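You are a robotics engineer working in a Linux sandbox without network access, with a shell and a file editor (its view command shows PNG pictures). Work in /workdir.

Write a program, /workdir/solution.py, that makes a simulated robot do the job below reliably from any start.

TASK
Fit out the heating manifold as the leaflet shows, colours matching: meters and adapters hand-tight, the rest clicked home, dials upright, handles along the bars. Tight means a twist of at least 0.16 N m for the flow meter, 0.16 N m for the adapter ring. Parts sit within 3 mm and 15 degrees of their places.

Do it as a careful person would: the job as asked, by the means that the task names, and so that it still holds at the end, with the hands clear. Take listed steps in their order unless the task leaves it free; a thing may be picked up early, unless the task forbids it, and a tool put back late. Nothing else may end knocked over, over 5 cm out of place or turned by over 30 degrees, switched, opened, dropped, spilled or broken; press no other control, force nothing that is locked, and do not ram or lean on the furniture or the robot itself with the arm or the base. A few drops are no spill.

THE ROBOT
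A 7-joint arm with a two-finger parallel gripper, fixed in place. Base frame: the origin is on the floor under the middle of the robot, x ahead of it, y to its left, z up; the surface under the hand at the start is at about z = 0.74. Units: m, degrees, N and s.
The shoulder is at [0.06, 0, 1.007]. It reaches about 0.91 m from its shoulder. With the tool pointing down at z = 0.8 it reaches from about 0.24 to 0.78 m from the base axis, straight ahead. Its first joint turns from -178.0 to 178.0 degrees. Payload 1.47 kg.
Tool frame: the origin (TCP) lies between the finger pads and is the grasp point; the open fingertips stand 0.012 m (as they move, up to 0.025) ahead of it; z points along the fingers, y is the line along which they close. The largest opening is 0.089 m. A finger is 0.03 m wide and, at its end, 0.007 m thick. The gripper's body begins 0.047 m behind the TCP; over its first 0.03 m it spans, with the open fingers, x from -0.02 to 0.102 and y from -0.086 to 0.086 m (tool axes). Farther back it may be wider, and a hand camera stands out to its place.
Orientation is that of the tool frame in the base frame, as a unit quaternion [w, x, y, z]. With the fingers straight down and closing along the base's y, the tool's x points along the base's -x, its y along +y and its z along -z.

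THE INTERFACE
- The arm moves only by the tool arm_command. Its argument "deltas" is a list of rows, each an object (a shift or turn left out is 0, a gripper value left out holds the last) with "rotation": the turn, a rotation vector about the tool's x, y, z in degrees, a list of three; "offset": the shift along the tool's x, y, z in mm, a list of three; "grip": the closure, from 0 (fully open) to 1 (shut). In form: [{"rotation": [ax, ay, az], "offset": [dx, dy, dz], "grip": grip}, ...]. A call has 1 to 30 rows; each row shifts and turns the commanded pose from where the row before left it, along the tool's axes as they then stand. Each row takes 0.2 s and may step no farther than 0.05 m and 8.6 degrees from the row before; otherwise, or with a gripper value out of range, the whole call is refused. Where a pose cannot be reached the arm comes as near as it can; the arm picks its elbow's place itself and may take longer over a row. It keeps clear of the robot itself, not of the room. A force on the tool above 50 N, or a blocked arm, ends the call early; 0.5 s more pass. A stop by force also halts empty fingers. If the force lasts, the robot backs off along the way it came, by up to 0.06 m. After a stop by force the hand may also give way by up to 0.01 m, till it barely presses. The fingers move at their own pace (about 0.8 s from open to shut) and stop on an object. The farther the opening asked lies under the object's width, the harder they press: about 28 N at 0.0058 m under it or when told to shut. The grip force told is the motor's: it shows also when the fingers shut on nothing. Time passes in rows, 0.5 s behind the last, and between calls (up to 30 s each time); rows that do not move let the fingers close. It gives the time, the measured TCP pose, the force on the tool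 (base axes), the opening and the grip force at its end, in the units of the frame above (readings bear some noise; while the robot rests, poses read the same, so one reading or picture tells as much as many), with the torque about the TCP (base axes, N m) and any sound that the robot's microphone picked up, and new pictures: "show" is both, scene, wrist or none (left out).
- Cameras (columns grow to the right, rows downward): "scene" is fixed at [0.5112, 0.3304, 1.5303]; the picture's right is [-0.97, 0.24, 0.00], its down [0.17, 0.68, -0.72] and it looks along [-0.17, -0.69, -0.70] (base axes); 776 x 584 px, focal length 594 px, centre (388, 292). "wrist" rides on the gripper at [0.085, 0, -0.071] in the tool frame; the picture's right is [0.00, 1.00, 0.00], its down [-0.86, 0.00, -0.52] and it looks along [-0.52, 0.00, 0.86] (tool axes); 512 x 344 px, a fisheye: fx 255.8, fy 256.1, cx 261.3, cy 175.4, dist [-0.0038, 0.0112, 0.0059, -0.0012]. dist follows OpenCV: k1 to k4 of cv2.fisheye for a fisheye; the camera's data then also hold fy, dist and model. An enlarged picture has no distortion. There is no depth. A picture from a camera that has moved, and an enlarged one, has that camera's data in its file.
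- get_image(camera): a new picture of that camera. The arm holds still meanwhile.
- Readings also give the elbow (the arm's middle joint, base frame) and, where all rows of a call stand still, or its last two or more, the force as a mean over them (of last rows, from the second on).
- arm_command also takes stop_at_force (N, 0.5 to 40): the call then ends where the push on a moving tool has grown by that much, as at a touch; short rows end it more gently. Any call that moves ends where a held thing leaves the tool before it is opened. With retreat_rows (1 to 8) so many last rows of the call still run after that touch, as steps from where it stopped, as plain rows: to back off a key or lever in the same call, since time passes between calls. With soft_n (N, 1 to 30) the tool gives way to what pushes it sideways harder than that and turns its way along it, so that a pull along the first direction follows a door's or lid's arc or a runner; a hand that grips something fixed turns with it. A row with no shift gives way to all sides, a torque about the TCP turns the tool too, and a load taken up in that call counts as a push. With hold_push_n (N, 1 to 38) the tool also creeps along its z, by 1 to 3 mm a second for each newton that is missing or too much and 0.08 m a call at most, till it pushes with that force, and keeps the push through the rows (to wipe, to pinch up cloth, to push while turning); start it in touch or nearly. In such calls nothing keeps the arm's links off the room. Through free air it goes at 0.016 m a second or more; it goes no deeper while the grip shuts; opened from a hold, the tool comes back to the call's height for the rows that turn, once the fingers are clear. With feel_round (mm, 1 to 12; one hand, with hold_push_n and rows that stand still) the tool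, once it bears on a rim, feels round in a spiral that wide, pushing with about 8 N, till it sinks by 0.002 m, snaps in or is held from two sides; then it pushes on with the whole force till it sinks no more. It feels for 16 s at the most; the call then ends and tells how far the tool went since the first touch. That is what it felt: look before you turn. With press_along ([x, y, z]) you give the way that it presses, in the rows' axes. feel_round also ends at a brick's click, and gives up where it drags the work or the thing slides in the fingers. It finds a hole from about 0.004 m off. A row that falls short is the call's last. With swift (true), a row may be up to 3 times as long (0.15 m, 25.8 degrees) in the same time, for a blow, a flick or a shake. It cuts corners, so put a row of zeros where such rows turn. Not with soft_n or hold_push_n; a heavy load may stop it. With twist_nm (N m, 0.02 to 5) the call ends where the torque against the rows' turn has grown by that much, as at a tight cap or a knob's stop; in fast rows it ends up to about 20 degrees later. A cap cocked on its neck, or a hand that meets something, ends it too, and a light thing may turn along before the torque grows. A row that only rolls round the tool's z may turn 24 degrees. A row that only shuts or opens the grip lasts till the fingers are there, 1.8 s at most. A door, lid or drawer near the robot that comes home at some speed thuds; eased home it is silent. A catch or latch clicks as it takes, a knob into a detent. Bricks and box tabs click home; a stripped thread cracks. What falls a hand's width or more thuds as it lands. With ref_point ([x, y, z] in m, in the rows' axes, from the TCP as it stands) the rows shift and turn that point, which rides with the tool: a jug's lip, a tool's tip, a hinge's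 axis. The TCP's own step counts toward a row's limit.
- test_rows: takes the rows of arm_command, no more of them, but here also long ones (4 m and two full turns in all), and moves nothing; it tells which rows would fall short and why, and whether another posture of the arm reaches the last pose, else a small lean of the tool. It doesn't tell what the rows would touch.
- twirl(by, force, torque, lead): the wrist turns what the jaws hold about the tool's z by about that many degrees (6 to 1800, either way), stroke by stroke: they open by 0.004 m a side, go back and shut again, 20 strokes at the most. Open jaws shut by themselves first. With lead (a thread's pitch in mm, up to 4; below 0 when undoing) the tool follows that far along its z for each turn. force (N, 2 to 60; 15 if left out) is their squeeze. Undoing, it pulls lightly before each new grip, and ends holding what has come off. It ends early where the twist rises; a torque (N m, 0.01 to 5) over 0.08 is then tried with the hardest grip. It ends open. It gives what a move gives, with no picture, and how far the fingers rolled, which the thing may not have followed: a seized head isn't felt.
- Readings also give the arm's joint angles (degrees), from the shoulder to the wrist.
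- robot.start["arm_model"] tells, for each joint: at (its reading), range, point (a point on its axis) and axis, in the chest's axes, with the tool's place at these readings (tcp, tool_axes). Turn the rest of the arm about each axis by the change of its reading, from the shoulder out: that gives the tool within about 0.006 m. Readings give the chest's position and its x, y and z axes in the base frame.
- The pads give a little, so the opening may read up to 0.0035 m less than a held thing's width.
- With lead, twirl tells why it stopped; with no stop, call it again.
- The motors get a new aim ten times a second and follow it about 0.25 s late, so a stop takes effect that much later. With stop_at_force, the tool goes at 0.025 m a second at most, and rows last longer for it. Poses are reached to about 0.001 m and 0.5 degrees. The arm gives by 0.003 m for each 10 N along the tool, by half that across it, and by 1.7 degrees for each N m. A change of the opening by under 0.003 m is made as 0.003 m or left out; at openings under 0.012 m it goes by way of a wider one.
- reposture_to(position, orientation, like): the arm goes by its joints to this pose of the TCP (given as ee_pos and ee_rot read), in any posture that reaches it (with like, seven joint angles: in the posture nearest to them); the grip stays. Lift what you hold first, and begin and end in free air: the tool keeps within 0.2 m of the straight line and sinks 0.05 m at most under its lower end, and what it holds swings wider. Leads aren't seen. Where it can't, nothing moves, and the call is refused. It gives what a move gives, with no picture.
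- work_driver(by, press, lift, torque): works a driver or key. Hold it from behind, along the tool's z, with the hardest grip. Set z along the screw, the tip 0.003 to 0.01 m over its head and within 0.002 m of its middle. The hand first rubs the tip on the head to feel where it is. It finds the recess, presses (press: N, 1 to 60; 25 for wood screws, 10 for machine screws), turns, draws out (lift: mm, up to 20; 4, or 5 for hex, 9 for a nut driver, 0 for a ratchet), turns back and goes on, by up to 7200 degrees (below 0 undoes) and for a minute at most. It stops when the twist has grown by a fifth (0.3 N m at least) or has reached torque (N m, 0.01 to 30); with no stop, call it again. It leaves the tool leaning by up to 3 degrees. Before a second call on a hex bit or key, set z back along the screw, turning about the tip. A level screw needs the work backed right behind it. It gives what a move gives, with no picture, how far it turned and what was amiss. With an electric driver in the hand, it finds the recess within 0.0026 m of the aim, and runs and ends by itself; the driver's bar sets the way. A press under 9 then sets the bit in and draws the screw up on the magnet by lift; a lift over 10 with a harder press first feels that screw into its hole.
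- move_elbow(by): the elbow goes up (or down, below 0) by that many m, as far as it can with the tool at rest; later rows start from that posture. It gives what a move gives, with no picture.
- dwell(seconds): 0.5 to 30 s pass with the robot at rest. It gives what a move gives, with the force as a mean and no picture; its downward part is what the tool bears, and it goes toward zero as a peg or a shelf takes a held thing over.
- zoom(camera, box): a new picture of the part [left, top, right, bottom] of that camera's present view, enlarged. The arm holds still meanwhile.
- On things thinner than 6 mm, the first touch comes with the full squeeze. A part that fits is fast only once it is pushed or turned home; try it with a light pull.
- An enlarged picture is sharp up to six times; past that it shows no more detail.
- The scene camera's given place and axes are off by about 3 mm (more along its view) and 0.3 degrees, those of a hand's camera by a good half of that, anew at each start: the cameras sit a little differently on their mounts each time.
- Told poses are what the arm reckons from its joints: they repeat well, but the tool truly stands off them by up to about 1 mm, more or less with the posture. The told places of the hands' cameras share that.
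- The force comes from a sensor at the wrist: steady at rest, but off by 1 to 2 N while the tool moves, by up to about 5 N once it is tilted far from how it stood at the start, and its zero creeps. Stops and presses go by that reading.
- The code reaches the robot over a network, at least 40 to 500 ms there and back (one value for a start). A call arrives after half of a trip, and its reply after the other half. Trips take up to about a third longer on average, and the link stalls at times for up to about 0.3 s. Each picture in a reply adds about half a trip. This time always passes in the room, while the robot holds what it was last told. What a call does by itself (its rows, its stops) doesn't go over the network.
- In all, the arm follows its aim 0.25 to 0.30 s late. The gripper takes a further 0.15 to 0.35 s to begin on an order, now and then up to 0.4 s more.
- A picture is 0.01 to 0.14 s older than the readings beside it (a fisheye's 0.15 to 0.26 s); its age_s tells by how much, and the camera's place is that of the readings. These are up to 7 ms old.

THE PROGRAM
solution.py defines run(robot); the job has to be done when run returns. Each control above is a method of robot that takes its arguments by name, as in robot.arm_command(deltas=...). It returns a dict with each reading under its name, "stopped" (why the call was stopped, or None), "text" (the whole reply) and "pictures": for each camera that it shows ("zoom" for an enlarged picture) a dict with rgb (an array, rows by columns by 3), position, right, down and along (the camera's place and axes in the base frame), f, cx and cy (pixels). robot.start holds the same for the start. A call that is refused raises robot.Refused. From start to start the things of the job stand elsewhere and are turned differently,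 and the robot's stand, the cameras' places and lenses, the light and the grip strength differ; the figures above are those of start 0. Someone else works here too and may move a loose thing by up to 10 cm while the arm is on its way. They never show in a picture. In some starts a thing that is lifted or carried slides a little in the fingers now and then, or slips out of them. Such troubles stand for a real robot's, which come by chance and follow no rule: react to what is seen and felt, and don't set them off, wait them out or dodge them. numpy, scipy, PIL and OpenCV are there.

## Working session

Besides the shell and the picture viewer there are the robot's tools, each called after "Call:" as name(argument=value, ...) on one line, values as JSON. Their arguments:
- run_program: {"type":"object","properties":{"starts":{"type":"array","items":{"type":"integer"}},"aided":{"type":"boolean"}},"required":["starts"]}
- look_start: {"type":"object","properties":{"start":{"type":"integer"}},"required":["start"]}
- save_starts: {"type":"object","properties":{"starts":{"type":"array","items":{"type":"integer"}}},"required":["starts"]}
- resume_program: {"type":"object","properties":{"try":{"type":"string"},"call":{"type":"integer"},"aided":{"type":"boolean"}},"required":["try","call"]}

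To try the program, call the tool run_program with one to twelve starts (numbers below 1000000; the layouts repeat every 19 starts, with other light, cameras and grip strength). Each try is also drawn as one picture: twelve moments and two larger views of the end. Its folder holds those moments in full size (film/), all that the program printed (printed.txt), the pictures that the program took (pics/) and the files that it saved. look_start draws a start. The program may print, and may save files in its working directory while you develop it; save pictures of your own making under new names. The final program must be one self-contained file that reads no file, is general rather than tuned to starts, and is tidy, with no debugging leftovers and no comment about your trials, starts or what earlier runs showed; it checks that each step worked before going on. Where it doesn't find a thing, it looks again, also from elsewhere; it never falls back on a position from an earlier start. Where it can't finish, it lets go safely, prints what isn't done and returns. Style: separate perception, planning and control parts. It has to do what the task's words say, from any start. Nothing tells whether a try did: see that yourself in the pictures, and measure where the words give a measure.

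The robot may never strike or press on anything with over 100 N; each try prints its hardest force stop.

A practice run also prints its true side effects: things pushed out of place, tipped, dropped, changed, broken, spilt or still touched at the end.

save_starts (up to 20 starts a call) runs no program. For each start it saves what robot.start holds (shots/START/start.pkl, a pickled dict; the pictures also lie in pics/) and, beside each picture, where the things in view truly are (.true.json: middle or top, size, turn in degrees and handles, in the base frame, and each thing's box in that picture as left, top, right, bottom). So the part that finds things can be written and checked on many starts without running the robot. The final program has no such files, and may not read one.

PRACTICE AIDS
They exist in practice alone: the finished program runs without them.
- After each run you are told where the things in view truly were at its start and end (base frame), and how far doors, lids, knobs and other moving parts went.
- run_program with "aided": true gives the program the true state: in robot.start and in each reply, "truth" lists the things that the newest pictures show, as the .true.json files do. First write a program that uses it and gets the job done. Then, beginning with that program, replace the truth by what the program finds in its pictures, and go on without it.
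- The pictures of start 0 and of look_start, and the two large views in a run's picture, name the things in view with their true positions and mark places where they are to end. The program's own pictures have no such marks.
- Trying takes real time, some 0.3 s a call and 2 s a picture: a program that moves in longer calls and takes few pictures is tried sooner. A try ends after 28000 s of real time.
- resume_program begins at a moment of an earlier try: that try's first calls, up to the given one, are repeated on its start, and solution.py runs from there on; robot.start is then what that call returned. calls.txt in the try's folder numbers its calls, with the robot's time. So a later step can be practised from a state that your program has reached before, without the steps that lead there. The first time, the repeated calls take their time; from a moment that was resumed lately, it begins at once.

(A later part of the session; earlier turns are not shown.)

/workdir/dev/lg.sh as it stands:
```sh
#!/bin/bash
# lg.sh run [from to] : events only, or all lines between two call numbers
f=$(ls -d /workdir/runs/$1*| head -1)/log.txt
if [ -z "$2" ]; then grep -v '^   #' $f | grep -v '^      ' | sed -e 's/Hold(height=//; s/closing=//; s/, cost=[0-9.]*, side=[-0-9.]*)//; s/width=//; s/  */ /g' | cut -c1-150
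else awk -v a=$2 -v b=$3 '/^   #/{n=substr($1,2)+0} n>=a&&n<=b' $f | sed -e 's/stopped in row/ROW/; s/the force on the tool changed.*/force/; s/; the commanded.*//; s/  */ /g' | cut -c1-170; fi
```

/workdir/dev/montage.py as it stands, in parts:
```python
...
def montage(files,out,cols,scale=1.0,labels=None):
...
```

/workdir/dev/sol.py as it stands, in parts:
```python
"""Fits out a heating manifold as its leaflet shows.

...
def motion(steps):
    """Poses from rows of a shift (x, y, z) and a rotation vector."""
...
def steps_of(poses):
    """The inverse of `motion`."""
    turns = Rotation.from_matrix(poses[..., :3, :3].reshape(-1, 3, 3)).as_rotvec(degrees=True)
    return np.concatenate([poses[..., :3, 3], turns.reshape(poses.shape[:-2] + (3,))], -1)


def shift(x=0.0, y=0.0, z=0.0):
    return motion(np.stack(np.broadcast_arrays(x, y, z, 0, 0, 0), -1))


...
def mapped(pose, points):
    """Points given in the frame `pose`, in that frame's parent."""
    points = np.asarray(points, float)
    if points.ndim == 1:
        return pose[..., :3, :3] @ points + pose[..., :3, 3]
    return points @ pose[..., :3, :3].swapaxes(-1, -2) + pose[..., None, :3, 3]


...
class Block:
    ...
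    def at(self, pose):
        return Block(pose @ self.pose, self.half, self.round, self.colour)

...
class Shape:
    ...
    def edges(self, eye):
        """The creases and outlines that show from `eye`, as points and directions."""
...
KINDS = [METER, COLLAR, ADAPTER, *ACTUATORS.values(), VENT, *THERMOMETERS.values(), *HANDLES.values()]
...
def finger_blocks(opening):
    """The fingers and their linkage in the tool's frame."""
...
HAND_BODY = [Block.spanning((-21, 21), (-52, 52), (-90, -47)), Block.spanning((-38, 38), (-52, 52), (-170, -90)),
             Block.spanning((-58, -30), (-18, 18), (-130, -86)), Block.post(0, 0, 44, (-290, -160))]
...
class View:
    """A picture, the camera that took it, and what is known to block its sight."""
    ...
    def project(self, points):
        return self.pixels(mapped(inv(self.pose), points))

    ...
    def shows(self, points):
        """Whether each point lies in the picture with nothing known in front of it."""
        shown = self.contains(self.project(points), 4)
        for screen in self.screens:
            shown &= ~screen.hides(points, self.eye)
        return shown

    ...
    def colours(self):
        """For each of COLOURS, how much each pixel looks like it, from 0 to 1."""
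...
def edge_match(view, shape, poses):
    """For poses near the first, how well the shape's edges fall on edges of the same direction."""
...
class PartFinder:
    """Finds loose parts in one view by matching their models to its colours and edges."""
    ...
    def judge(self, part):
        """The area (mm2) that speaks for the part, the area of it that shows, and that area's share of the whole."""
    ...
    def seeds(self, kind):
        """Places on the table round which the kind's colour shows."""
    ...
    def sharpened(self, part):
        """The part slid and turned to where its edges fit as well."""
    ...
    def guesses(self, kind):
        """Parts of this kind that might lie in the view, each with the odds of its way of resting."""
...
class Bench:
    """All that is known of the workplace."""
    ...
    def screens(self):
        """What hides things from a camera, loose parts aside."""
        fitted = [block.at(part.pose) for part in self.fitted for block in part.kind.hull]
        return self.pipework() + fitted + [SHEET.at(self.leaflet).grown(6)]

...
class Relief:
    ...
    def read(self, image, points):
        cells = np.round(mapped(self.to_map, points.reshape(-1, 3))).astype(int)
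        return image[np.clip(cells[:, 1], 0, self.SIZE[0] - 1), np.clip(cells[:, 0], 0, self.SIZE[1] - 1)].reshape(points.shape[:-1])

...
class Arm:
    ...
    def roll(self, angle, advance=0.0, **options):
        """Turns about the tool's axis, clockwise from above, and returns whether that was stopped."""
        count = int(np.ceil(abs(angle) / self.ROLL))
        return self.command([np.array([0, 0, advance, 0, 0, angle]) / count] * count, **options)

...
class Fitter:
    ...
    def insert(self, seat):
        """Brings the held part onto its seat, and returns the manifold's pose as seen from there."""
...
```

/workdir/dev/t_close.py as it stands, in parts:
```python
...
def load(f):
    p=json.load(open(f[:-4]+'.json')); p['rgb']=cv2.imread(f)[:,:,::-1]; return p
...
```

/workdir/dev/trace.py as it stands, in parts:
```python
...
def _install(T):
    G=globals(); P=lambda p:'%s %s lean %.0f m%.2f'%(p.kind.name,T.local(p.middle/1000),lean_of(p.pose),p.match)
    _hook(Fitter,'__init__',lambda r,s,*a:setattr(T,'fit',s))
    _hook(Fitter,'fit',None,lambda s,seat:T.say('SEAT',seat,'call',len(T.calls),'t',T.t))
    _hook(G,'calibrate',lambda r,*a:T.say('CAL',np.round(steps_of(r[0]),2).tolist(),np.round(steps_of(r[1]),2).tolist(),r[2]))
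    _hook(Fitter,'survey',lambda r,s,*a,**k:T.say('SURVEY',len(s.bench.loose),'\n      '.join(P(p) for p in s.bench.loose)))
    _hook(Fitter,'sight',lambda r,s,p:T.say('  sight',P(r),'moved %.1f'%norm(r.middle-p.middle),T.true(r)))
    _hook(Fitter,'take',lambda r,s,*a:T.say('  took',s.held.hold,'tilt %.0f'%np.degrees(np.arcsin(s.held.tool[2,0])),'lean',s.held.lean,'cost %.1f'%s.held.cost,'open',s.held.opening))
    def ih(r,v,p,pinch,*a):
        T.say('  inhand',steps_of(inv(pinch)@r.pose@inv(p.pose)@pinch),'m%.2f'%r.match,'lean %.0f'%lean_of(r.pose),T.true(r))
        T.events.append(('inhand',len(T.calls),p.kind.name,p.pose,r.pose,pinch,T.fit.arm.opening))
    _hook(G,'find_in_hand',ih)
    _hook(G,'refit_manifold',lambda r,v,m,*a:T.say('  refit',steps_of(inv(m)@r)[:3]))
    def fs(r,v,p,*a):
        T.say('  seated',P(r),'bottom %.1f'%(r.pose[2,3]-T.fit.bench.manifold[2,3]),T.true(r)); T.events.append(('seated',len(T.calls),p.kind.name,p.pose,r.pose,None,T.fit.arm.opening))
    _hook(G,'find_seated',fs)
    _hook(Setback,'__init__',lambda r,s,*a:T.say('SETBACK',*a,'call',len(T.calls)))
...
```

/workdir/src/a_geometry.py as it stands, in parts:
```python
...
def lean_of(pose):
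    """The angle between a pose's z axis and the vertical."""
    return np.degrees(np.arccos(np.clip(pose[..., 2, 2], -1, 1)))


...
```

```bash
cd /workdir && cat > dev/acc.py <<'E'
import sys,pickle; sys.path.insert(0,'dev')
from sol import *
np.set_printoptions(precision=1,suppress=True,linewidth=200)
L=pickle.load(open(sys.argv[1]+'/log.pkl','rb'))
def pose(r):
    p=shift(*1000*np.array(r['ee_pos'])); p[:3,:3]=Rotation.from_quat(np.roll(r['ee_rot'],-1)).as_matrix(); return p
aim=pose(L['start'])
a,b=int(sys.argv[2]),int(sys.argv[3])
for i,(n,kw,r) in enumerate(L['calls'],1):
    if n!='arm_command': continue
    for d in kw['deltas']: aim=aim@motion(d['offset']+d['rotation'])
    p=pose(r)
    if a<=i<=b: print(i,len(kw['deltas']),'err base',p[:3,3]-aim[:3,3],'rot',steps_of(p@inv(aim))[3:],'q',np.array(r['joint angles']),'F',np.array(r['wrist_force']),'S' if r['stopped'] else '', 'H' if 'hold_push_n' in kw else '')
    if r['stopped'] or 'hold_push_n' in kw or 'soft_n' in kw: aim=p
E
python3 dev/acc.py runs/015_start1 1 36; python3 dev/acc.py runs/015_start1 168 192; python3 - <<'E'
import pickle
L=pickle.load(open('/workdir/runs/015_start1/log.pkl','rb'))
print(L['calls'][176][2]); print(L['calls'][174][2])
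E
head -c 1500 runs/015_start1/calls.txt
```

```text
1 30 err base [-0.  -0.2  0.3] rot [0.2 0.1 0.1] q [-49.4  -5.   37.7 120.6  14.2  60.2 -26.8] F [-0.4 -0.1  0.2]  
2 15 err base [0.1 0.2 0.2] rot [-0.2 -0.   0.2] q [-41.4  19.3  45.4 104.1 -15.6  63.  -80.6] F [-0.1  0.   0. ]  
4 7 err base [ 0.1  0.2 -0.3] rot [-0.1 -0.1 -0.2] q [-34.5  20.3  46.3 103.4 -16.4  63.2 -72.3] F [0.1 0.  0.1]  
6 17 err base [-0.5  0.1 -0.2] rot [ 0.1 -0.   0.2] q [-32.8  14.4  32.  106.8  -8.6  61.2   2.3] F [0.  0.3 0.1]  
8 17 err base [-0.2  0.2  0.1] rot [0.2 0.2 0. ] q [-25.5  16.7  16.5 101.8  -5.1  62.5  82.7] F [-0.1  0.1  0. ]  
10 11 err base [0.4 0.1 0. ] rot [-0.1  0.2  0. ] q [-16.7  16.9  16.3 101.6  -5.4  62.5 136.5] F [0.1 0.  0. ]  
12 25 err base [-0.2  0.1 -0. ] rot [-0.1  0.1 -0.1] q [  6.4  25.4 -19.8 129.  -19.1 -45.9  17.5] F [-0.4  0.1  0. ]  
15 12 err base [ 0.1  0.2 -0.1] rot [-0.1  0.1 -0.1] q [-15.6   3.6  13.4 104.   -1.3  51.5   1.1] F [-0.2  0.2 -0.1]  
17 14 err base [-0.4 -0.2  0.4] rot [-0.1 -0.2 -0.3] q [ 5.4 17.3 25.2 87.9 -9.9 55.5  6.2] F [-0.1  0.1 -0.1]  
19 11 err base [-0.2  0.6  0. ] rot [-0.1 -0.1  0.3] q [  7.3 -21.5  25.9 127.1  13.4  51.8 -10.3] F [ 0.1  0.2 -0.2]  
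21 15 err base [-0.4  0.2 -0.3] rot [-0.   0.  -0.1] q [ -1.8 -25.8 -17.3 128.4  13.5  70.8 -77.4] F [-0.1  0.2  0. ]  
23 18 err base [-0.3 -0.  -0.5] rot [-0.1 -0.2  0.1] q [-27.5 -12.3 -13.3 121.   -4.   49.8   2.7] F [-0.2  0.3 -0.1]  
25 11 err base [ 0.  -0.2 -0.7] rot [ 0.1 -0.1  0.1] q [-24.2  22.5  -8.4  79.1   4.2  57.7  -2.4] F [-0.2  0.1  0. ]  
27 15 err base [-0.5 -0.   0.1] rot [-0.  -0.  -0.2] q [-14.    7.9  -2.9 125.7   2.1  58.2   5.4] F [ 0.   0.2 -0.1]  
29 1 err base [-0.5  0.3  0.1] rot [ 0.  -0.1  0. ] q [-14.    8.   -3.  125.6   2.2  58.3   5.5] F [-0.1  0.3  0. ]  
30 1 err base [-0.5  0.3  0.2] rot [ 0.  -0.1  0. ] q [-14.    8.   -3.  125.6   2.2  58.3   5.5] F [ 0.   0.2 -0.1]  
31 21 err base [ 0.2 -0.2 -0. ] rot [ 0.  -0.1  0. ] q [-14.1  17.7  -2.8 128.2   3.2  46.    4.5] F [ 0.   0.2 -0.1]  
32 1 err base [ 0.3 -0.2  0.2] rot [-0.1 -0.1  0.2] q [-14.1  17.7  -2.8 128.2   3.2  46.    4.5] F [0.  0.1 0.1]  
33 15 err base [-0.3  0.7 -0.1] rot [-0.  -0.3 -0.1] q [-33.5  34.8 -12.6  94.   15.1  63.   22.4] F [-0.1  0.3 -0.3]  
35 1 err base [-0.1  0.1  0.7] rot [-0.  -0.3 -0.1] q [-33.7  35.9 -12.5  93.5  15.3  62.3  22.2] F [-0.2  0.3 -0.3]  
36 7 err base [-0.3 -0.3  0.4] rot [-0.  -0.3 -0.1] q [-33.9  38.4 -12.   94.1  16.   59.4  21.5] F [-0.2  0.2 -0.5]  
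168 20 err base [-2.5  0.3 -3.5] rot [ 0.3  0.3 -0.1] q [-9.2 57.7 -2.1 63.4  2.3 59.3 18.5] F [ 0.1  0.5 -0.4]  
169 1 err base [-1.8  0.1 -1.5] rot [ 0.  -0.  -0.1] q [-9.1 57.3 -2.2 63.8  2.2 59.  18.7] F [-0.4 -0.6  2.3]  
170 15 err base [-2.3 -0.1 -2.8] rot [0.  0.2 0.2] q [ -3.6  10.9   0.1 121.9   0.1  47.3  16.2] F [ 0.   0.3 -0.4]  
173 3 err base [-2.6  0.5 -3.1] rot [-0.1  0.2  0.2] q [ -3.3  14.    0.  123.8  -0.6  42.3  17. ] F [ 0.1  0.3 -0.3]  
174 10 err base [-1.1 -0.1  5.8] rot [-0.   0.1  0.2] q [ -3.3  14.8   0.  123.8  -0.5  41.3  16.9] F [ 3.4  0.7 -1.6] S 
175 5 err base [-0.7  0.4 -4.5] rot [ 0.1 -1.4 -1.5] q [ -3.1  14.6  -0.3 125.5  -0.1  38.5  18. ] F [0.  1.8 8.5]  H
176 5 err base [0.2 0.  0. ] rot [ 0.1  0.2 -1.2] q [ -2.8  14.7  -0.5 125.2  -0.2  38.9  19.3] F [2.9 2.5 1.7]  H
177 17 err base [ 0.7 -0.1 -0.5] rot [ 0.2 -0.1  0.2] q [ 15.9  17.7 -19.6 121.7   7.8  42.8 148.5] F [2.5 1.7 4.5]  H
178 5 err base [0.  0.1 0. ] rot [-0.2  0.1 -0.1] q [ 16.1  17.7 -19.8 121.7   7.4  42.8 149. ] F [2.8 0.6 1.3]  H
179 1 err base [-1.3  0.4 -0.9] rot [0.5 0.1 0.1] q [ 15.9  17.7 -19.6 121.9   8.   42.8 148.5] F [ 0.1  0.4 -0.4]  
180 1 err base [-1.6  0.4 -1. ] rot [ 0.4  0.4 -0.3] q [ 15.1  16.7 -19.1 123.3   8.7  41.6 145.4] F [ 0.2  0.5 -0.4]  
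181 7 err base [-1.6 -0.4 -0.7] rot [ 0.2  0.2 -0.1] q [ -2.7  15.7  -0.9 123.5   0.6  41.   16.1] F [ 0.2  0.6 -0.6]  
182 1 err base [-1.2  0.2 -0.6] rot [ 0.3  0.2 -0. ] q [ -2.6  15.8  -0.9 123.5   0.7  41.   16.1] F [ 0.2  0.8 -0.5]  
183 7 err base [ 1.7  0.4 -0.7] rot [ 0.2 -0.3 -0.3] q [ 15.9  16.9 -19.8 123.4   8.9  40.6 145.4] F [ 6.5  2.2 -0.7]  
184 1 err base [ 1.6  0.3 -0.7] rot [ 0.1 -0.4 -0.5] q [ 16.   16.9 -19.9 123.4   8.9  40.6 145.6] F [ 0.1  0.5 -0.5]  
185 1 err base [ 1.7  0.4 -0.7] rot [ 0.1 -0.4 -0.5] q [ 16.   16.9 -19.9 123.4   8.9  40.6 145.6] F [ 0.1  0.5 -0.6]  
186 7 err base [-1.4 -0.1 -0.7] rot [ 0.6  0.6 -0. ] q [ -2.5  16.   -1.3 123.2   1.2  41.3  15.4] F [ 0.2  0.4 -0.3]  
187 1 err base [-1.2  0.3 -0.7] rot [ 0.6  0.5 -0.1] q [ -2.4  16.   -1.3 123.2   1.4  41.3  15.5] F [ 0.3  0.6 -0.3]  
188 7 err base [ 1.5  0.5 -0.8] rot [ 0.2 -0.5 -0.2] q [ 16.4  16.9 -20.4 123.6   9.5  40.3 144.9] F [ 7.4  1.6 -0.7]  
189 1 err base [ 1.5  0.6 -0.8] rot [ 0.1 -0.6 -0.4] q [ 16.5  17.  -20.4 123.6   9.4  40.2 145.2] F [ 0.2  0.5 -0.7]  
190 1 err base [ 1.5  0.6 -0.8] rot [ 0.1 -0.6 -0.4] q [ 16.5  17.  -20.4 123.6   9.4  40.2 145.2] F [ 0.2  0.6 -0.5]  
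191 7 err base [-1.3  1.  -1.3] rot [ 0.2  0.3 -0. ] q [ -1.7  16.   -1.8 123.5   0.9  40.8  16. ] F [ 0.2  0.3 -0.5]  
192 1 err base [-0.8  0.  -1.1] rot [ 0.4  0.1 -0.1] q [ -1.9  16.   -1.8 123.5   1.3  40.7  15.7] F [ 3.1  1.1 -0.8]  
{'stopped': None, 'time': 466.6, 'ee_pos': [0.5505, -0.0288, 0.8194], 'ee_rot': [-0.009, -0.197, 0.98, -0.003], 'wrist_force': [2.5, 1.7, 4.5], 'moment': [-0.08, -0.11, 0.03], 'width': 0.0407, 'finger_force': 26.5, 'joint angles': [15.9, 17.7, -19.6, 121.7, 7.8, 42.8, 148.5], 'elbow': [0.1961, 0.0201, 1.2709], "joints allow a turn about the tool's z of": [30.0, -340.0], 'chest position': [-0.0001, -0.0, 1.0069], 'chest axes': [[1.0, 0.0, 0.0], [0.0, 1.0, 0.0], [0.0, 0.0, 1.0]], 'truth': [{'name': 'flow meter', 'centre': [0.638, -0.03, 0.858], 'size': [0.026, 0.026, 0.065], 'yaw': 26.0, 'tilt': 0, 'foot_top_z': [0.825, 0.89]}, {'name': 'locking collar', 'centre': [0.638, -0.03, 0.844], 'size': [0.032, 0.032, 0.016], 'yaw': 78.0, 'tilt': 0, 'foot_top_z': [0.836, 0.852]}, {'name': 'adapter ring', 'centre': [0.592, -0.508, 0.749], 'size': [0.041, 0.041, 0.019], 'yaw': -122.0, 'tilt': 0, 'foot_top_z': [0.74, 0.759]}, {'name': 'green actuator', 'centre': [0.456, 0.036, 0.765], 'size': [0.042, 0.042, 0.05], 'yaw': -58.0, 'tilt': 0, 'foot_top_z': [0.74, 0.79]}, {'name': 'locking collar', 'centre': [0.79, -0.409, 0.748], 'size': [0.032, 0.032, 0.016], 'yaw': -137.0, 'tilt': 0, 'foot_top_z': [0.74, 0.756]}, {'name': 'adapter ring', 'centre': [0.548, -0.03, 0.806], 'size': [0.041, 0.041, 0.019], 'yaw': 81.0, 'tilt': 0, 'foot_top_z': [0.796, 0.815]}, {'name': 'orange actuator', 'centre': [0.523, 0.274, 0.765], 'size': [0.042, 0.042, 0.05], 'yaw': 25.0, 'tilt': 0, 'foot_top_z': [0.74, 0.79]}, {'name': 'flow meter', 'centre': [0.474, -0.351, 0.773],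 'size': [0.026, 0.026, 0.065], 'yaw': -83.0, 'tilt': 0, 'foot_top_z': [0.74, 0.805]}, {'name': 'locking collar', 'centre': [0.357, -0.361, 0.748], 'size': [0.032, 0.032, 0.016], 'yaw': 161.0, 'tilt': 0, 'foot_top_z': [0.74, 0.756]}, {'name': 'adapter ring', 'centre': [0.355, -0.155, 0.749], 'size': [0.041, 0.041, 0.019], 'yaw': -179.0, 'tilt': 0, 'foot_top_z': [0.74, 0.759]}, {'name': 'purple actuator', 'centre': [0.417, 0.268, 0.765], 'size': [0.042, 0.042, 0.05], 'yaw': -90.0, 'tilt': 0, 'foot_top_z': [0.74, 0.79]}, {'name': 'air vent', 'centre': [0.765, -0.301, 0.756], 'size': [0.032, 0.032, 0.058], 'yaw': -60.0, 'tilt': 90, 'foot_top_z': [0.739, 0.773]}, {'name': 'red thermometer', 'centre': [0.762, 0.151, 0.756], 'size': [0.038, 0.038, 0.032], 'yaw': 133.0, 'tilt': 0, 'foot_top_z': [0.74, 0.772]}, {'name': 'red valve handle', 'centre': [0.458, 0.438, 0.749], 'size': [0.052, 0.02, 0.028], 'yaw': 119.0, 'tilt': 108, 'foot_top_z': [0.735, 0.763]}, {'name': 'blue thermometer', 'centre': [0.692, 0.299, 0.756], 'size': [0.038, 0.038, 0.032], 'yaw': 125.0, 'tilt': 0, 'foot_top_z': [0.74, 0.772]}, {'name': 'blue valve handle', 'centre': [0.604, 0.425, 0.749], 'size': [0.052, 0.02, 0.028], 'yaw': 7.0, 'tilt': 108, 'foot_top_z': [0.735, 0.763]}], 'pictures': {}}
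{'stopped': None, 'time': 460.9, 'ee_pos': [0.5452, -0.0289, 0.8199], 'ee_rot': [0.0, 0.983, -0.185, 0.013], 'wrist_force': [0.0, 1.8, 8.5], 'mean force': [1.35, 0.35, 7.25], 'moment': [-0.21, -0.12, -0.02], 'width': 0.0407, 'finger_force': 26.7, 'joint angles': [-3.1, 14.6, -0.3, 125.5, -0.1, 38.5, 18.0], 'elbow': [0.1841, -0.007, 1.2771], "joints allow a turn about the tool's z of": [200.0, -230.0], 'the tool went since the first touch': [-0.001, 0.0002, -0.0007], 'chest position': [-0.0003, -0.0, 1.0069], 'chest axes': [[1.0, 0.0, 0.0002], [0.0, 1.0, 0.0], [-0.0002, 0.0, 1.0]], 'truth': [{'name': 'flow meter', 'centre': [0.638, -0.03, 0.858], 'size': [0.026, 0.026, 0.065], 'yaw': 26.0, 'tilt': 0, 'foot_top_z': [0.825, 0.89]}, {'name': 'locking collar', 'centre': [0.638, -0.03, 0.844], 'size': [0.032, 0.032, 0.016], 'yaw': 78.0, 'tilt': 0, 'foot_top_z': [0.836, 0.852]}, {'name': 'adapter ring', 'centre': [0.592, -0.508, 0.749], 'size': [0.041, 0.041, 0.019], 'yaw': -122.0, 'tilt': 0, 'foot_top_z': [0.74, 0.759]}, {'name': 'green actuator', 'centre': [0.456, 0.036, 0.765], 'size': [0.042, 0.042, 0.05], 'yaw': -58.0, 'tilt': 0, 'foot_top_z': [0.74, 0.79]}, {'name': 'locking collar', 'centre': [0.79, -0.409, 0.748], 'size': [0.032, 0.032, 0.016], 'yaw': -137.0, 'tilt': 0, 'foot_top_z': [0.74, 0.756]}, {'name': 'adapter ring', 'centre': [0.548, -0.03, 0.806], 'size': [0.041, 0.041, 0.019], 'yaw': -143.0, 'tilt': 0, 'foot_top_z': [0.797, 0.816]}, {'name': 'orange actuator', 'centre': [0.523, 0.274, 0.765], 'size': [0.042, 0.042, 0.05], 'yaw': 25.0, 'tilt': 0, 'foot_top_z': [0.74, 0.79]}, {'name': 'flow meter', 'centre': [0.474, -0.351, 0.773], 'size': [0.026, 0.026, 0.065], 'yaw': -83.0, 'tilt': 0, 'foot_top_z': [0.74, 0.805]}, {'name': 'locking collar', 'centre': [0.357, -0.361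, 0.748], 'size': [0.032, 0.032, 0.016], 'yaw': 161.0, 'tilt': 0, 'foot_top_z': [0.74, 0.756]}, {'name': 'adapter ring', 'centre': [0.355, -0.155, 0.749], 'size': [0.041, 0.041, 0.019], 'yaw': -179.0, 'tilt': 0, 'foot_top_z': [0.74, 0.759]}, {'name': 'purple actuator', 'centre': [0.417, 0.268, 0.765], 'size': [0.042, 0.042, 0.05], 'yaw': -90.0, 'tilt': 0, 'foot_top_z': [0.74, 0.79]}, {'name': 'air vent', 'centre': [0.765, -0.301, 0.756], 'size': [0.032, 0.032, 0.058], 'yaw': -60.0, 'tilt': 90, 'foot_top_z': [0.739, 0.773]}, {'name': 'red thermometer', 'centre': [0.762, 0.151, 0.756], 'size': [0.038, 0.038, 0.032], 'yaw': 133.0, 'tilt': 0, 'foot_top_z': [0.74, 0.772]}, {'name': 'red valve handle', 'centre': [0.458, 0.438, 0.749], 'size': [0.052, 0.02, 0.028], 'yaw': 119.0, 'tilt': 108, 'foot_top_z': [0.735, 0.763]}, {'name': 'blue thermometer', 'centre': [0.692, 0.299, 0.756], 'size': [0.038, 0.038, 0.032], 'yaw': 125.0, 'tilt': 0, 'foot_top_z': [0.74, 0.772]}, {'name': 'blue valve handle', 'centre': [0.604, 0.425, 0.749], 'size': [0.052, 0.02, 0.028], 'yaw': 7.0, 'tilt': 108, 'foot_top_z': [0.735, 0.763]}], 'pictures': {}}
1 8.9 s arm_command
2 12.6 s arm_command
3 12.7 s zoom
4 14.9 s arm_command
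5 15.1 s zoom
6 19.2 s arm_command
7 19.4 s zoom
8 23.6 s arm_command
9 23.7 s zoom
10 26.7 s arm_command
11 26.9 s zoom
12 33.8 s arm_command
13 33.9 s get_image
14 34.4 s zoom
15 37.7 s arm_command
16 37.9 s zoom
17 41.5 s arm_command
18 41.6 s zoom
19 44.7 s arm_command
20 44.9 s zoom
21 48.7 s arm_command
22 48.9 s zoom
23 53.3 s arm_command
24 53.4 s zoom
25 56.5 s arm_command
26 56.6 s zoom
27 84.2 s arm_command
28 84.4 s zoom
29 88.9 s arm_command
30 89.7 s arm_command
31 94.6 s arm_command
32 96.6 s arm_command
33 101.5 s arm_command
34 101.6 s zoom
35 102.9 s arm_command
36 104.9 s arm_command
37 107.9 s arm_command
38 109.2 s arm_command
39 110.4 s arm_command
40 115.0 s arm_command
41 115.1 s zoom
42 118.4 s arm_command
43 119.2 s arm_command
44 123.9 s arm_command
45 125.3 s arm_command
46 130.8 s arm_command
47 132.4 s arm_command
48 136.3 s arm_command
49 136.5 s zoom
50 143.6 s arm_command
51 144.5 s arm_command
52 149.1 s arm_command
53 150.6 s arm_command
54 157.5 s arm_command
55 157.6 s zoom
56 158.8 s arm_command
57 160.9 s arm_command
58 163.2 s arm_command
59 164.7 s arm_command
60 165.7 s arm_command
61 169.5 s arm_command
62 169.7 s zoom
63 177.9 s arm_command
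64 178.1 s zoom
65 186.3 s arm_command
66 186.5 s zoom
67 193.7 s arm_command
68 193.8 s zoom
69 199.1 s arm_command
70 199.9 s arm_command
71 204.8 s arm_command
72 206.8 s arm_command
73 209.9 s arm_command
74 210.1 s z
```

```bash
cd /workdir && dev/lg.sh 015_start1 203 218 | cut -c1-110; echo; dev/lg.sh 015_start5 104 133 | grep -v 'g=49\|n=1 \[\|n=7 \[.*w4[89]' | cut -c1-110; grep -n twirl dev/e*.py | head -5; python3 - <<'E'
import pickle
L=pickle.load(open('/workdir/runs/015_start1/log.pkl','rb'))
for i in range(172,218):
    n,kw,r=L['calls'][i]
    t=[t for t in r.get('truth',[]) if t['name']=='adapter ring' and abs(t['centre'][0]-.548)<.01]
    if t and ('twist_nm' in kw or 'hold_push_n' in kw): print(i+1,t[0]['centre'],t[0]['yaw'],t[0]['tilt'],t[0]['foot_top_z'])
E
```

```text
 #203 t511 twist=0.1 n=7 [ -0.4 -45.8 76. ] F [ 0.6 0.6 -0.5] Mz 0.01 w42.2 j7 28 ROW 3: the torque grew by th
 #204 t512 n=2 [ -0.5 -45.8 76. ] F [ 0.4 0.6 -0.7] Mz 0.03 w42.2 j7 31 
 #205 t514 n=2 [ -0.5 -45.8 76. ] F [ 0.5 0.5 -0.6] Mz 0.05 w42.2 j7 34 
 #206 t515 n=2 [ -0.6 -45.7 76. ] F [ 0.6 0.3 -0.5] Mz 0.03 w42.2 j7 37 
 #207 t516 n=2 [ -0.6 -45.7 76. ] F [ 0.5 0.5 -0.5] Mz 0.06 w42.2 j7 39 
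 #208 t517 n=2 [ -0.7 -45.6 76. ] F [ 0.6 0.8 -0.6] Mz 0.06 w42.2 j7 42 
 #209 t518 n=2 [ -0.7 -45.6 76. ] F [ 0.6 1. -0.5] Mz 0.07 w42.2 j7 45 
 #210 t519 n=2 [ -0.8 -45.5 76. ] F [ 0.4 0.3 -0.4] Mz 0.07 w42.2 j7 48 
 #211 t520 n=2 [ -0.8 -45.5 76. ] F [ 0.7 0.5 -0.5] Mz 0.06 w42.2 j7 51 
 #212 t521 n=2 [ -0.9 -45.4 76. ] F [ 0.4 0.8 -0.5] Mz 0.08 w42.2 j7 54 
 #213 t522 n=2 [ -0.9 -45.4 76. ] F [ 3.4 1.3 -0.6] Mz 0.11 w42.2 j7 57 
 #214 t523 n=2 [ -0.9 -45.4 76. ] F [ 3.7 1.2 -0.6] Mz 0.15 w42.2 j7 59 
 #215 t524 n=2 [ -1. -45.3 76. ] F [ 3.6 0.6 -0.6] Mz 0.04 w42.2 j7 63 
 #216 t526 n=1 g=49 [ -0.8 -45.9 76.5] F [ 1.7 0.6 -0.9] Mz 0.0 w48.6 j7 63 
SETBACK the adapter ring does not get tight call 216
 #217 t527 n=4 [ -0.4 -45.7 136.5] F [ 0.4 0.4 -0.6] Mz 0.0 w48.6 j7 64 
SEAT adapter ring on the return bar at 0 mm call 217 t 526.9
 #218 t532 n=12 g=89 [ 126.4 -236.3 110.6] F [ 0.4 0.5 -0.7] Mz 0.06 w88.9 j7 -1 

 #104 zoom
 refit [ 0.1 -0.2 0. ]
 #105 t292 n=3 [ -0.8 -46. 90.1] F [-0.1 -0.2 -0.3] Mz 0.0 w41.6 j7 -153 
 #106 t293 stop_=3 n=10 [ -0.7 -45.5 88.1] F [ 0.2 -0.1 0.1] Mz 0.0 w41.6 j7 -153 ROW 4: force
 #107 t297 hold_=8 feel_=3 n=5 [ 0.7 -43. 80.9] F [ 0.5 -0.9 5.3] Mz -0.01 w41.6 j7 -153 ROW 5: it sank and be
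 #108 t299 hold_=1 soft_=3 n=5 [ 0.7 -43. 80.8] F [0. 0.1 1.3] Mz -0.01 w41.6 j7 -153 
 #109 t307 hold_=4 twist=0.12 n=30 [ -1.5 -44.9 79.6] F [-0.3 -0.9 4.6] Mz 0.04 w41.6 j7 75 
 #110 t309 hold_=4 twist=0.12 n=8 [ -1.1 -43.4 79.5] F [-0.1 -0.3 2.5] Mz 0.03 w41.6 j7 134 
 #111 t311 hold_=1 soft_=3 n=5 [ -1.1 -43.4 79.5] F [ 0.2 -0.1 0.9] Mz -0.04 w41.6 j7 134 
 #114 t318 n=14 [ -0.3 -44.8 79.4] F [-0.2 -0.1 -0.1] Mz 0.0 w48.6 j7 -151 
 #115 t320 n=1 g=0 [ -0.2 -44.8 79.5] F [-0. 0. 0.] Mz 0.0 w41.6 j7 -150 
 #116 t324 twist=0.1 n=14 [ 0.2 -45. 78.2] F [ 1.7 -1.6 0.4] Mz 0.01 w41.6 j7 134 
 #119 t331 n=14 [ -0.6 -45. 77.9] F [ 0.1 -0.2 0. ] Mz 0.0 w48.6 j7 -150 
 #120 t333 n=1 g=0 [ -0.1 -45.1 77.8] F [-0.1 -0.2 -0.1] Mz 0.0 w41.6 j7 -150 
 #121 t338 twist=0.1 n=14 [ 0.2 -44.9 76.7] F [ 1.5 -2.2 -0.1] Mz 0.04 w41.6 j7 134 
 #124 t344 n=14 [ -0.4 -45. 76.5] F [-0.1 -0.2 0.2] Mz 0.01 w48.6 j7 -150 
 #125 t346 n=1 g=0 [ -0.2 -44.8 76.7] F [-0.2 -0.1 -0. ] Mz 0.0 w41.6 j7 -150 
 #126 t350 twist=0.1 n=14 [ -0.2 -45.6 76.1] F [-3.2 0.9 1.3] Mz -0.11 w40.9 j7 9 ROW 10: the torque grew by t
 #127 t351 n=2 [ -0.4 -45.5 76.1] F [-2.7 0.8 1.1] Mz 0.13 w40.9 j7 12 
 #128 t352 n=2 [ -0.4 -45.5 76.1] F [-2.9 1. 1.7] Mz 0.18 w40.9 j7 14 
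 #129 t354 n=2 [ -0.5 -45.5 76.1] F [-3.2 1. 1.3] Mz 0.2 w40.9 j7 17 
 #130 t355 n=2 [ -0.6 -45.4 76.1] F [-3. 1.1 1.5] Mz 0.3 w40.9 j7 20 
 #132 t358 n=4 [ -0.4 -44.2 146.2] F [-0.4 0.3 -0.5] Mz 0.01 w48.6 j7 23 
 #133 zoom
 seated adapter ring [ 0.3 -45.1 60.5] lean 1 m0.69 bottom 51.0 TRUE-est [-0.4 0.6 1.4] tilt 0 yaw -79.0(est -
SEAT orange actuator on the return bar at 0 mm call 133 t 358.3
dev/e4.py:16:        brief(a.took(robot.twirl(by=360,force=20,torque=0.25,lead=1.5))); print(a.p-Q); r=a.zoom_at('wrist',Wd(0,-45,70),3); tr(r,'adapter ring',a.p)
175 [0.548, -0.03, 0.806] -143.0 0 [0.797, 0.816]
176 [0.548, -0.03, 0.806] -144.0 0 [0.797, 0.816]
177 [0.548, -0.03, 0.806] 81.0 0 [0.796, 0.815]
178 [0.548, -0.03, 0.806] 81.0 0 [0.796, 0.815]
183 [0.548, -0.03, 0.805] -54.0 0 [0.795, 0.815]
188 [0.548, -0.03, 0.804] 172.0 0 [0.795, 0.814]
193 [0.548, -0.03, 0.804] 36.0 0 [0.794, 0.813]
198 [0.548, -0.03, 0.803] -99.0 0 [0.794, 0.813]
203 [0.548, -0.03, 0.803] -112.0 0 [0.794, 0.813]
```

```bash
cd /workdir && ls runs/015_start5/pics | head -30 | tr '\n' ' '; dev/lg.sh 015_start5 38 44 | cut -c1-100; cat dev/montage.py; cat dev/t_close.py | head -20
```

```text
000_scene.json 000_scene.png 000_wrist.json 000_wrist.png 004_zoom.json 004_zoom.png 007_zoom.json 007_zoom.png 009_zoom.json 009_zoom.png 012_zoom.json 012_zoom.png 015_zoom.json 015_zoom.png 018_wrist.json 018_wrist.png 019_zoom.json 019_zoom.png 021_zoom.json 021_zoom.png 024_zoom.json 024_zoom.png 027_zoom.json 027_zoom.png 029_zoom.json 029_zoom.png 032_zoom.json 032_zoom.png 034_zoom.json 034_zoom.png  #38 t119 n=1 g=42 [-398.2 -148.4 29.6] F [ 0.8 -0.2 0.8] Mz -0.04 w41.6 j7 130 
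 #39 t120 n=2 [-397.5 -148.2 59.6] F [ 0.8 -0.1 0.4] Mz -0.08 w41.6 j7 129 
 #40 t124 n=15 g=89 [-384.3 -134.8 116.7] F [ 0.1 0.3 -0. ] Mz 0.01 w88.9 j7 127 
 #41 zoom
 #42 t132 n=23 g=89 [-344.1 -170.3 233.4] F [ 0.1 -0.2 -0.3] Mz 0.01 w88.9 j7 1 
 #43 zoom
SETBACK the flow meter is not where it was call 43
 #44 t135 n=3 [-344.1 -170. 293.9] F [ 0.2 -0.2 -0.3] Mz 0.01 w88.9 j7 -0 
SEAT flow meter on the flow bar at 0 mm call 44 t 135.3
import sys, cv2, numpy as np
def montage(files,out,cols,scale=1.0,labels=None):
    ims=[cv2.imread(f) if isinstance(f,str) else f for f in files]
    ims=[cv2.resize(i,None,fx=scale,fy=scale,interpolation=cv2.INTER_AREA if scale<1 else cv2.INTER_CUBIC) for i in ims]
    h=max(i.shape[0] for i in ims); w=max(i.shape[1] for i in ims)
    rows=(len(ims)+cols-1)//cols
    M=np.zeros((rows*h,cols*w,3),np.uint8)
    for k,i in enumerate(ims):
        r,c=divmod(k,cols); M[r*h:r*h+i.shape[0],c*w:c*w+i.shape[1]]=i
        if labels: cv2.putText(M,str(labels[k]),(c*w+4,r*h+16),0,0.55,(0,255,255),2)
    cv2.imwrite(out,M)
if __name__=='__main__':
    montage(sys.argv[4:],sys.argv[1],int(sys.argv[2]),float(sys.argv[3]),labels=[f.split('/')[-1][:-4] if 'shots' not in f else f.split('/')[1] for f in sys.argv[4:]])
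import sys; sys.path.insert(0,'/workdir/dev')
from t_det import *
def load(f):
    p=json.load(open(f[:-4]+'.json')); p['rgb']=cv2.imread(f)[:,:,::-1]; return p
M0=shift(398.07,-440.94,740)@turn(z=-134.92); m0=motion([0.4,0.06,7,0.03,-0.06,-0.03])
if __name__=='__main__':
  T=truth(0); out=[]
  for k,n,kind,lean in [(4,'flow meter',METER,96),(9,'air vent',VENT,90),(14,'red valve handle',HANDLES[FLOW],108),(19,'red valve handle',HANDLES[FLOW],108),(57,'red valve handle',HANDLES[FLOW],108),(61,'red valve handle',HANDLES[FLOW],108),(24,'red thermometer',THERMOMETERS[FLOW],0),(37,'red thermometer',THERMOMETERS[FLOW],0),(42,'orange actuator',ACTUATORS['orange'],0),(47,'adapter ring',ADAPTER,0),(52,'locking collar',COLLAR,0),(31,'locking collar',COLLAR,0)]:
    p=load('runs/004_start0/pics/%03d_zoom.png'%k); v=View(p,m0,cal[0][2])
    t=min([t for t in T if t['name']==n],key=lambda t:norm(v.project(np.array(t['centre'])*1000)-256)); c=np.array(t['centre'])*1000
    F=PartFinder(v,M0); best=None
    for h in range(0,360,10):
        q=Part(kind,turn(z=h)@kind.resting(lean)); q.pose=shift(*(c-q.middle)[:2],TABLE)@q.pose; s=F.score(kind,q.pose[None])[0]
        if best is None or s>best[0]: best=(s,q)
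    q=F.fitted(best[1]); q=refined(v,q,q.pivot(),[1.5,1.5,0,0,0,4]); print(n,q.middle-c,round(q.match,2))
    z=512/ (v.focal[0]/norm(v.eye-c)*80); im=overlay(v,kind.shape,q.pose,z*420/512); u=(v.project(q.middle)*z*420/512).astype(int)
    im=cv2.copyMakeBorder(im,210,210,210,210,0); out.append(im[u[1]:u[1]+420,u[0]:u[0]+420])
  montage(out,'view/m.png',4)
```

```bash
cd /workdir && cat > dev/rl.py <<'E'
"""run loader"""
import sys,pickle,glob,json,os; sys.path.insert(0,'/workdir/dev')
from sol import *
from montage import montage
np.set_printoptions(precision=1,suppress=True,linewidth=200)
def load(f):
    p=json.load(open(f[:-4]+'.json')); p['rgb']=cv2.imread(f)[:,:,::-1]; return p
def rpose(r):
    p=shift(*1000*np.array(r['ee_pos'])); p[:3,:3]=Rotation.from_quat(np.roll(r['ee_rot'],-1)).as_matrix(); return p
class Run:
    def __init__(s,name):
        s.dir=sorted(glob.glob('/workdir/runs/'+name+'*'))[0]; s.L=pickle.load(open(s.dir+'/log.pkl','rb')); s.calls=s.L['calls']
        s.M,s.mount,s.grey=s.L['manifold'],s.L['mount'],s.L['grey']
        files=[f for f in sorted(glob.glob(s.dir+'/pics/*.png'),key=lambda f:int(os.path.basename(f).split('_')[0])) if not os.path.basename(f).startswith('000')]
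        nums=[i for i,(n,kw,r) in enumerate(s.calls,1) if isinstance(r,dict) and r.get('pictures')]
        s.files=dict(zip(nums,files))
    def reply(s,k): return s.calls[k-1][2]
    def tool(s,k): return rpose(s.reply(k))
    def view(s,k,screens=()):
        hand=[b.at(s.tool(k)) for b in finger_blocks(s.reply(k)['width']*1000)+HAND_BODY[:1]]
        return View(load(s.files[k]),s.mount,s.grey,hand+list(screens))
    def truth(s,k,name=None):
        return [t for t in s.reply(k).get('truth',[]) if name is None or t['name'].replace(' valve','')==name]
    def local(s,p): return mapped(inv(s.M),p)
def draw(v,parts,z=1,colour=(0,255,0)):
    im=cv2.resize(np.ascontiguousarray(v.rgb[:,:,::-1]).astype(np.uint8),None,fx=z,fy=z,interpolation=cv2.INTER_CUBIC)
    for p in parts:
        pts,_=p.kind.shape.edges(mapped(inv(p.pose),v.eye)); pts=mapped(p.pose,pts); pts=pts[v.shows(pts)]
        for u in (v.project(pts)+.5)*z-.5: cv2.circle(im,tuple(np.round(u).astype(int).tolist()),0,colour,-1)
    return im
def crop(v,im,z,at,mm,out=380):
    h=int(mm/2*z*v.focal[0]/norm(v.eye-at)); u=(v.project(at)*z).astype(int); im=cv2.copyMakeBorder(im,h,h,h,h,0)
    u=np.clip(u,0,np.array(im.shape[1::-1])-2*h)
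    return cv2.resize(im[u[1]:u[1]+2*h,u[0]:u[0]+2*h],(out,out),interpolation=cv2.INTER_AREA)
KIND={k.name:k for k in KINDS}
E
python3 - <<'E'
import sys; sys.path.insert(0,'/workdir/dev')
from rl import *
R=Run('015_start5'); Q=Run('015_start1')
montage([R.files[41],R.files[43],Q.files[62],Q.files[64],R.files[22],R.files[24]],'view/m.png',3,0.9)
print(R.truth(41,'flow meter'))
E
```

```text
[{'name': 'flow meter', 'centre': [0.723, -0.336, 0.752], 'size': [0.026, 0.026, 0.065], 'yaw': 2.0, 'tilt': 96, 'foot_top_z': [0.731, 0.773]}, {'name': 'flow meter', 'centre': [0.457, 0.455, 0.773], 'size': [0.026, 0.026, 0.065], 'yaw': 137.0, 'tilt': 0, 'foot_top_z': [0.74, 0.805]}, {'name': 'flow meter', 'centre': [0.524, -0.309, 0.752], 'size': [0.026, 0.026, 0.065], 'yaw': -174.0, 'tilt': 96, 'foot_top_z': [0.736, 0.768]}]
```

View /workdir/view/m.png

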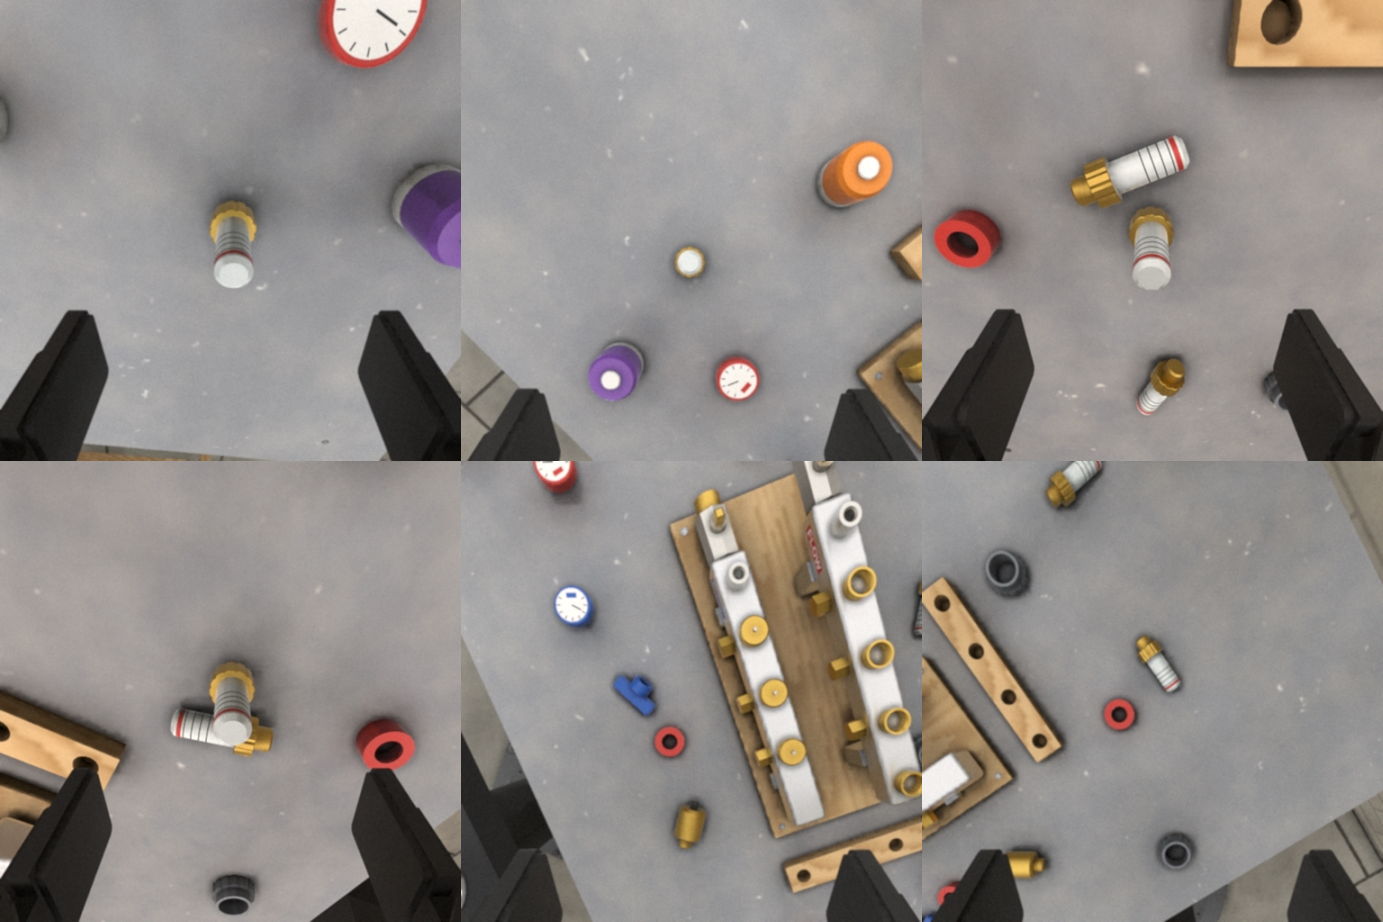

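```bash
cd /workdir && cat > dev/t_why.py <<'E'
from rl import *
def why(R,k,name):
    B=Bench(R.M); v=R.view(k,B.screens()[:-1]); F=PartFinder(v,R.M); kind=KIND[name]
    print('--',k,name,[(R.local(np.array(t['centre'])*1000),t['tilt']) for t in R.truth(k,name)],'seeds',len(F.seeds(kind)))
    out=[]
    for part,odds in F.guesses(kind):
        a,s,sh=F.judge(part); flat=F.sharpened(part); a2,s2,_=F.judge(flat); e=edge_match(v,kind.shape,flat.pose[None])[0]
        print(R.local(flat.middle),'lean %.0f'%lean_of(flat.pose),'area %.0f/%.0f share %.2f -> %.0f/%.0f edge %.2f match %.2f'%(a,s,sh,a2,s2,e,odds*np.sqrt(max(a2,0)/s2*e)))
    return v
if __name__=='__main__':
    R=Run('015_start5'); Q=Run('015_start1')
    vs=[why(R,41,'flow meter'),why(R,43,'flow meter'),why(R,22,'air vent'),why(Q,64,'flow meter')]
    montage([x for v in vs[:3] for x in (np.dstack([v.colours[6],v.colours[2],v.colours[0]])*255).astype(np.uint8)[None]],'view/m.png',3,0.9)
E
python3 dev/t_why.py
```

```text
Traceback (most recent call last):
  File "/workdir/dev/t_why.py", line 12, in <module>
    vs=[why(R,41,'flow meter'),why(R,43,'flow meter'),why(R,22,'air vent'),why(Q,64,'flow meter')]
        ~~~^^^^^^^^^^^^^^^^^^^
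  File "/workdir/dev/t_why.py", line 3, in why
    B=Bench(R.M); v=R.view(k,B.screens()[:-1]); F=PartFinder(v,R.M); kind=KIND[name]
                    ~~~~~~^^^^^^^^^^^^^^^^^^^^
  File "/workdir/dev/rl.py", line 20, in view
    hand=[b.at(s.tool(k)) for b in finger_blocks(s.reply(k)['width']*1000)+HAND_BODY[:1]]
                                                 ~~~~~~~~~~^^^^^^^^^
KeyError: 'width'
```

View /workdir/view/m.png

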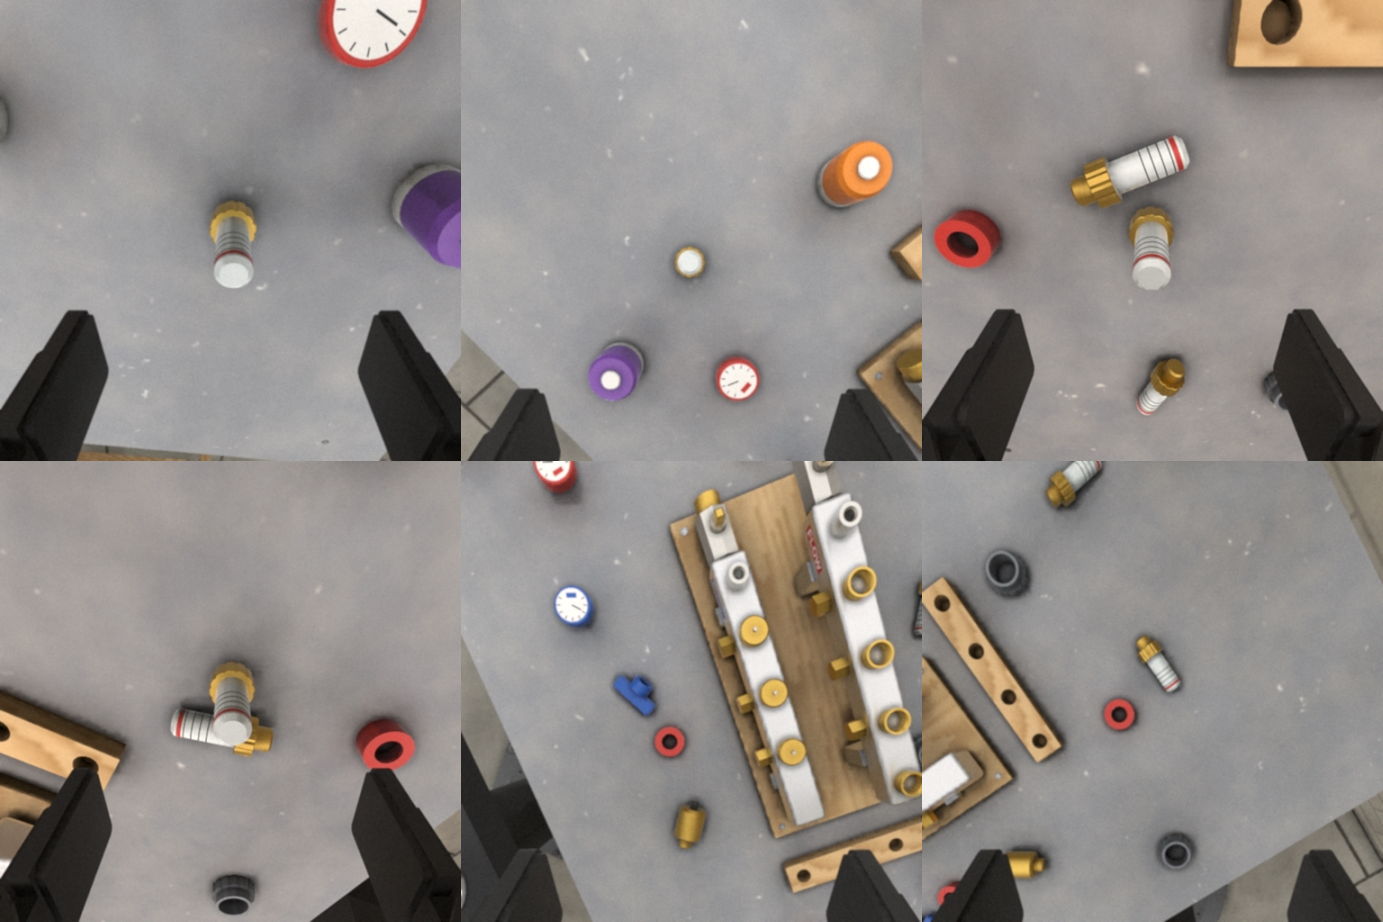

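```bash
cd /workdir && python3 - <<'E'
import re
s=open('dev/rl.py').read()
s=s.replace("    def tool(s,k): return rpose(s.reply(k))","    def state(s,k):\n        while not(isinstance(s.reply(k),dict) and 'width' in s.reply(k)): k-=1\n        return s.reply(k)\n    def tool(s,k): return rpose(s.state(k))")
s=s.replace("finger_blocks(s.reply(k)['width']","finger_blocks(s.state(k)['width']")
open('dev/rl.py','w').write(s)
E
python3 dev/t_why.py
```

```text
-- 41 flow meter [(array([405.7, 130.7,  11.9]), 96), (array([-385.1, -135.8,   32.9]), 0), (array([378.8, -68.3,  11.9]), 96)] seeds 41
-- 43 flow meter [(array([405.7, 130.7,  11.9]), 96), (array([-385.1, -135.8,   32.9]), 0), (array([378.8, -68.3,  11.9]), 96)] seeds 0
-- 22 air vent [(array([ 110.9, -173.5,   15.9]), 90)] seeds 183
[ 108.4 -173.6   28.9] lean 0 area 526/1022 share 1.00 -> 542/1023 edge 0.23 match 0.35
[ 109.5 -174.1   15.9] lean 90 area 747/1467 share 1.00 -> 791/1467 edge 0.29 match 0.39
[ 110.5 -174.8   15.9] lean 90 area 572/1473 share 1.00 -> 531/1472 edge 0.20 match 0.27
-- 64 flow meter [(array([ 288.5, -133.7,   12. ]), 96), (array([ 321.5, -120.7,   33. ]), 0)] seeds 158
[ 288.3 -133.2   12. ] lean 96 area 312/1179 share 1.00 -> 312/1179 edge 0.44 match 0.34
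```

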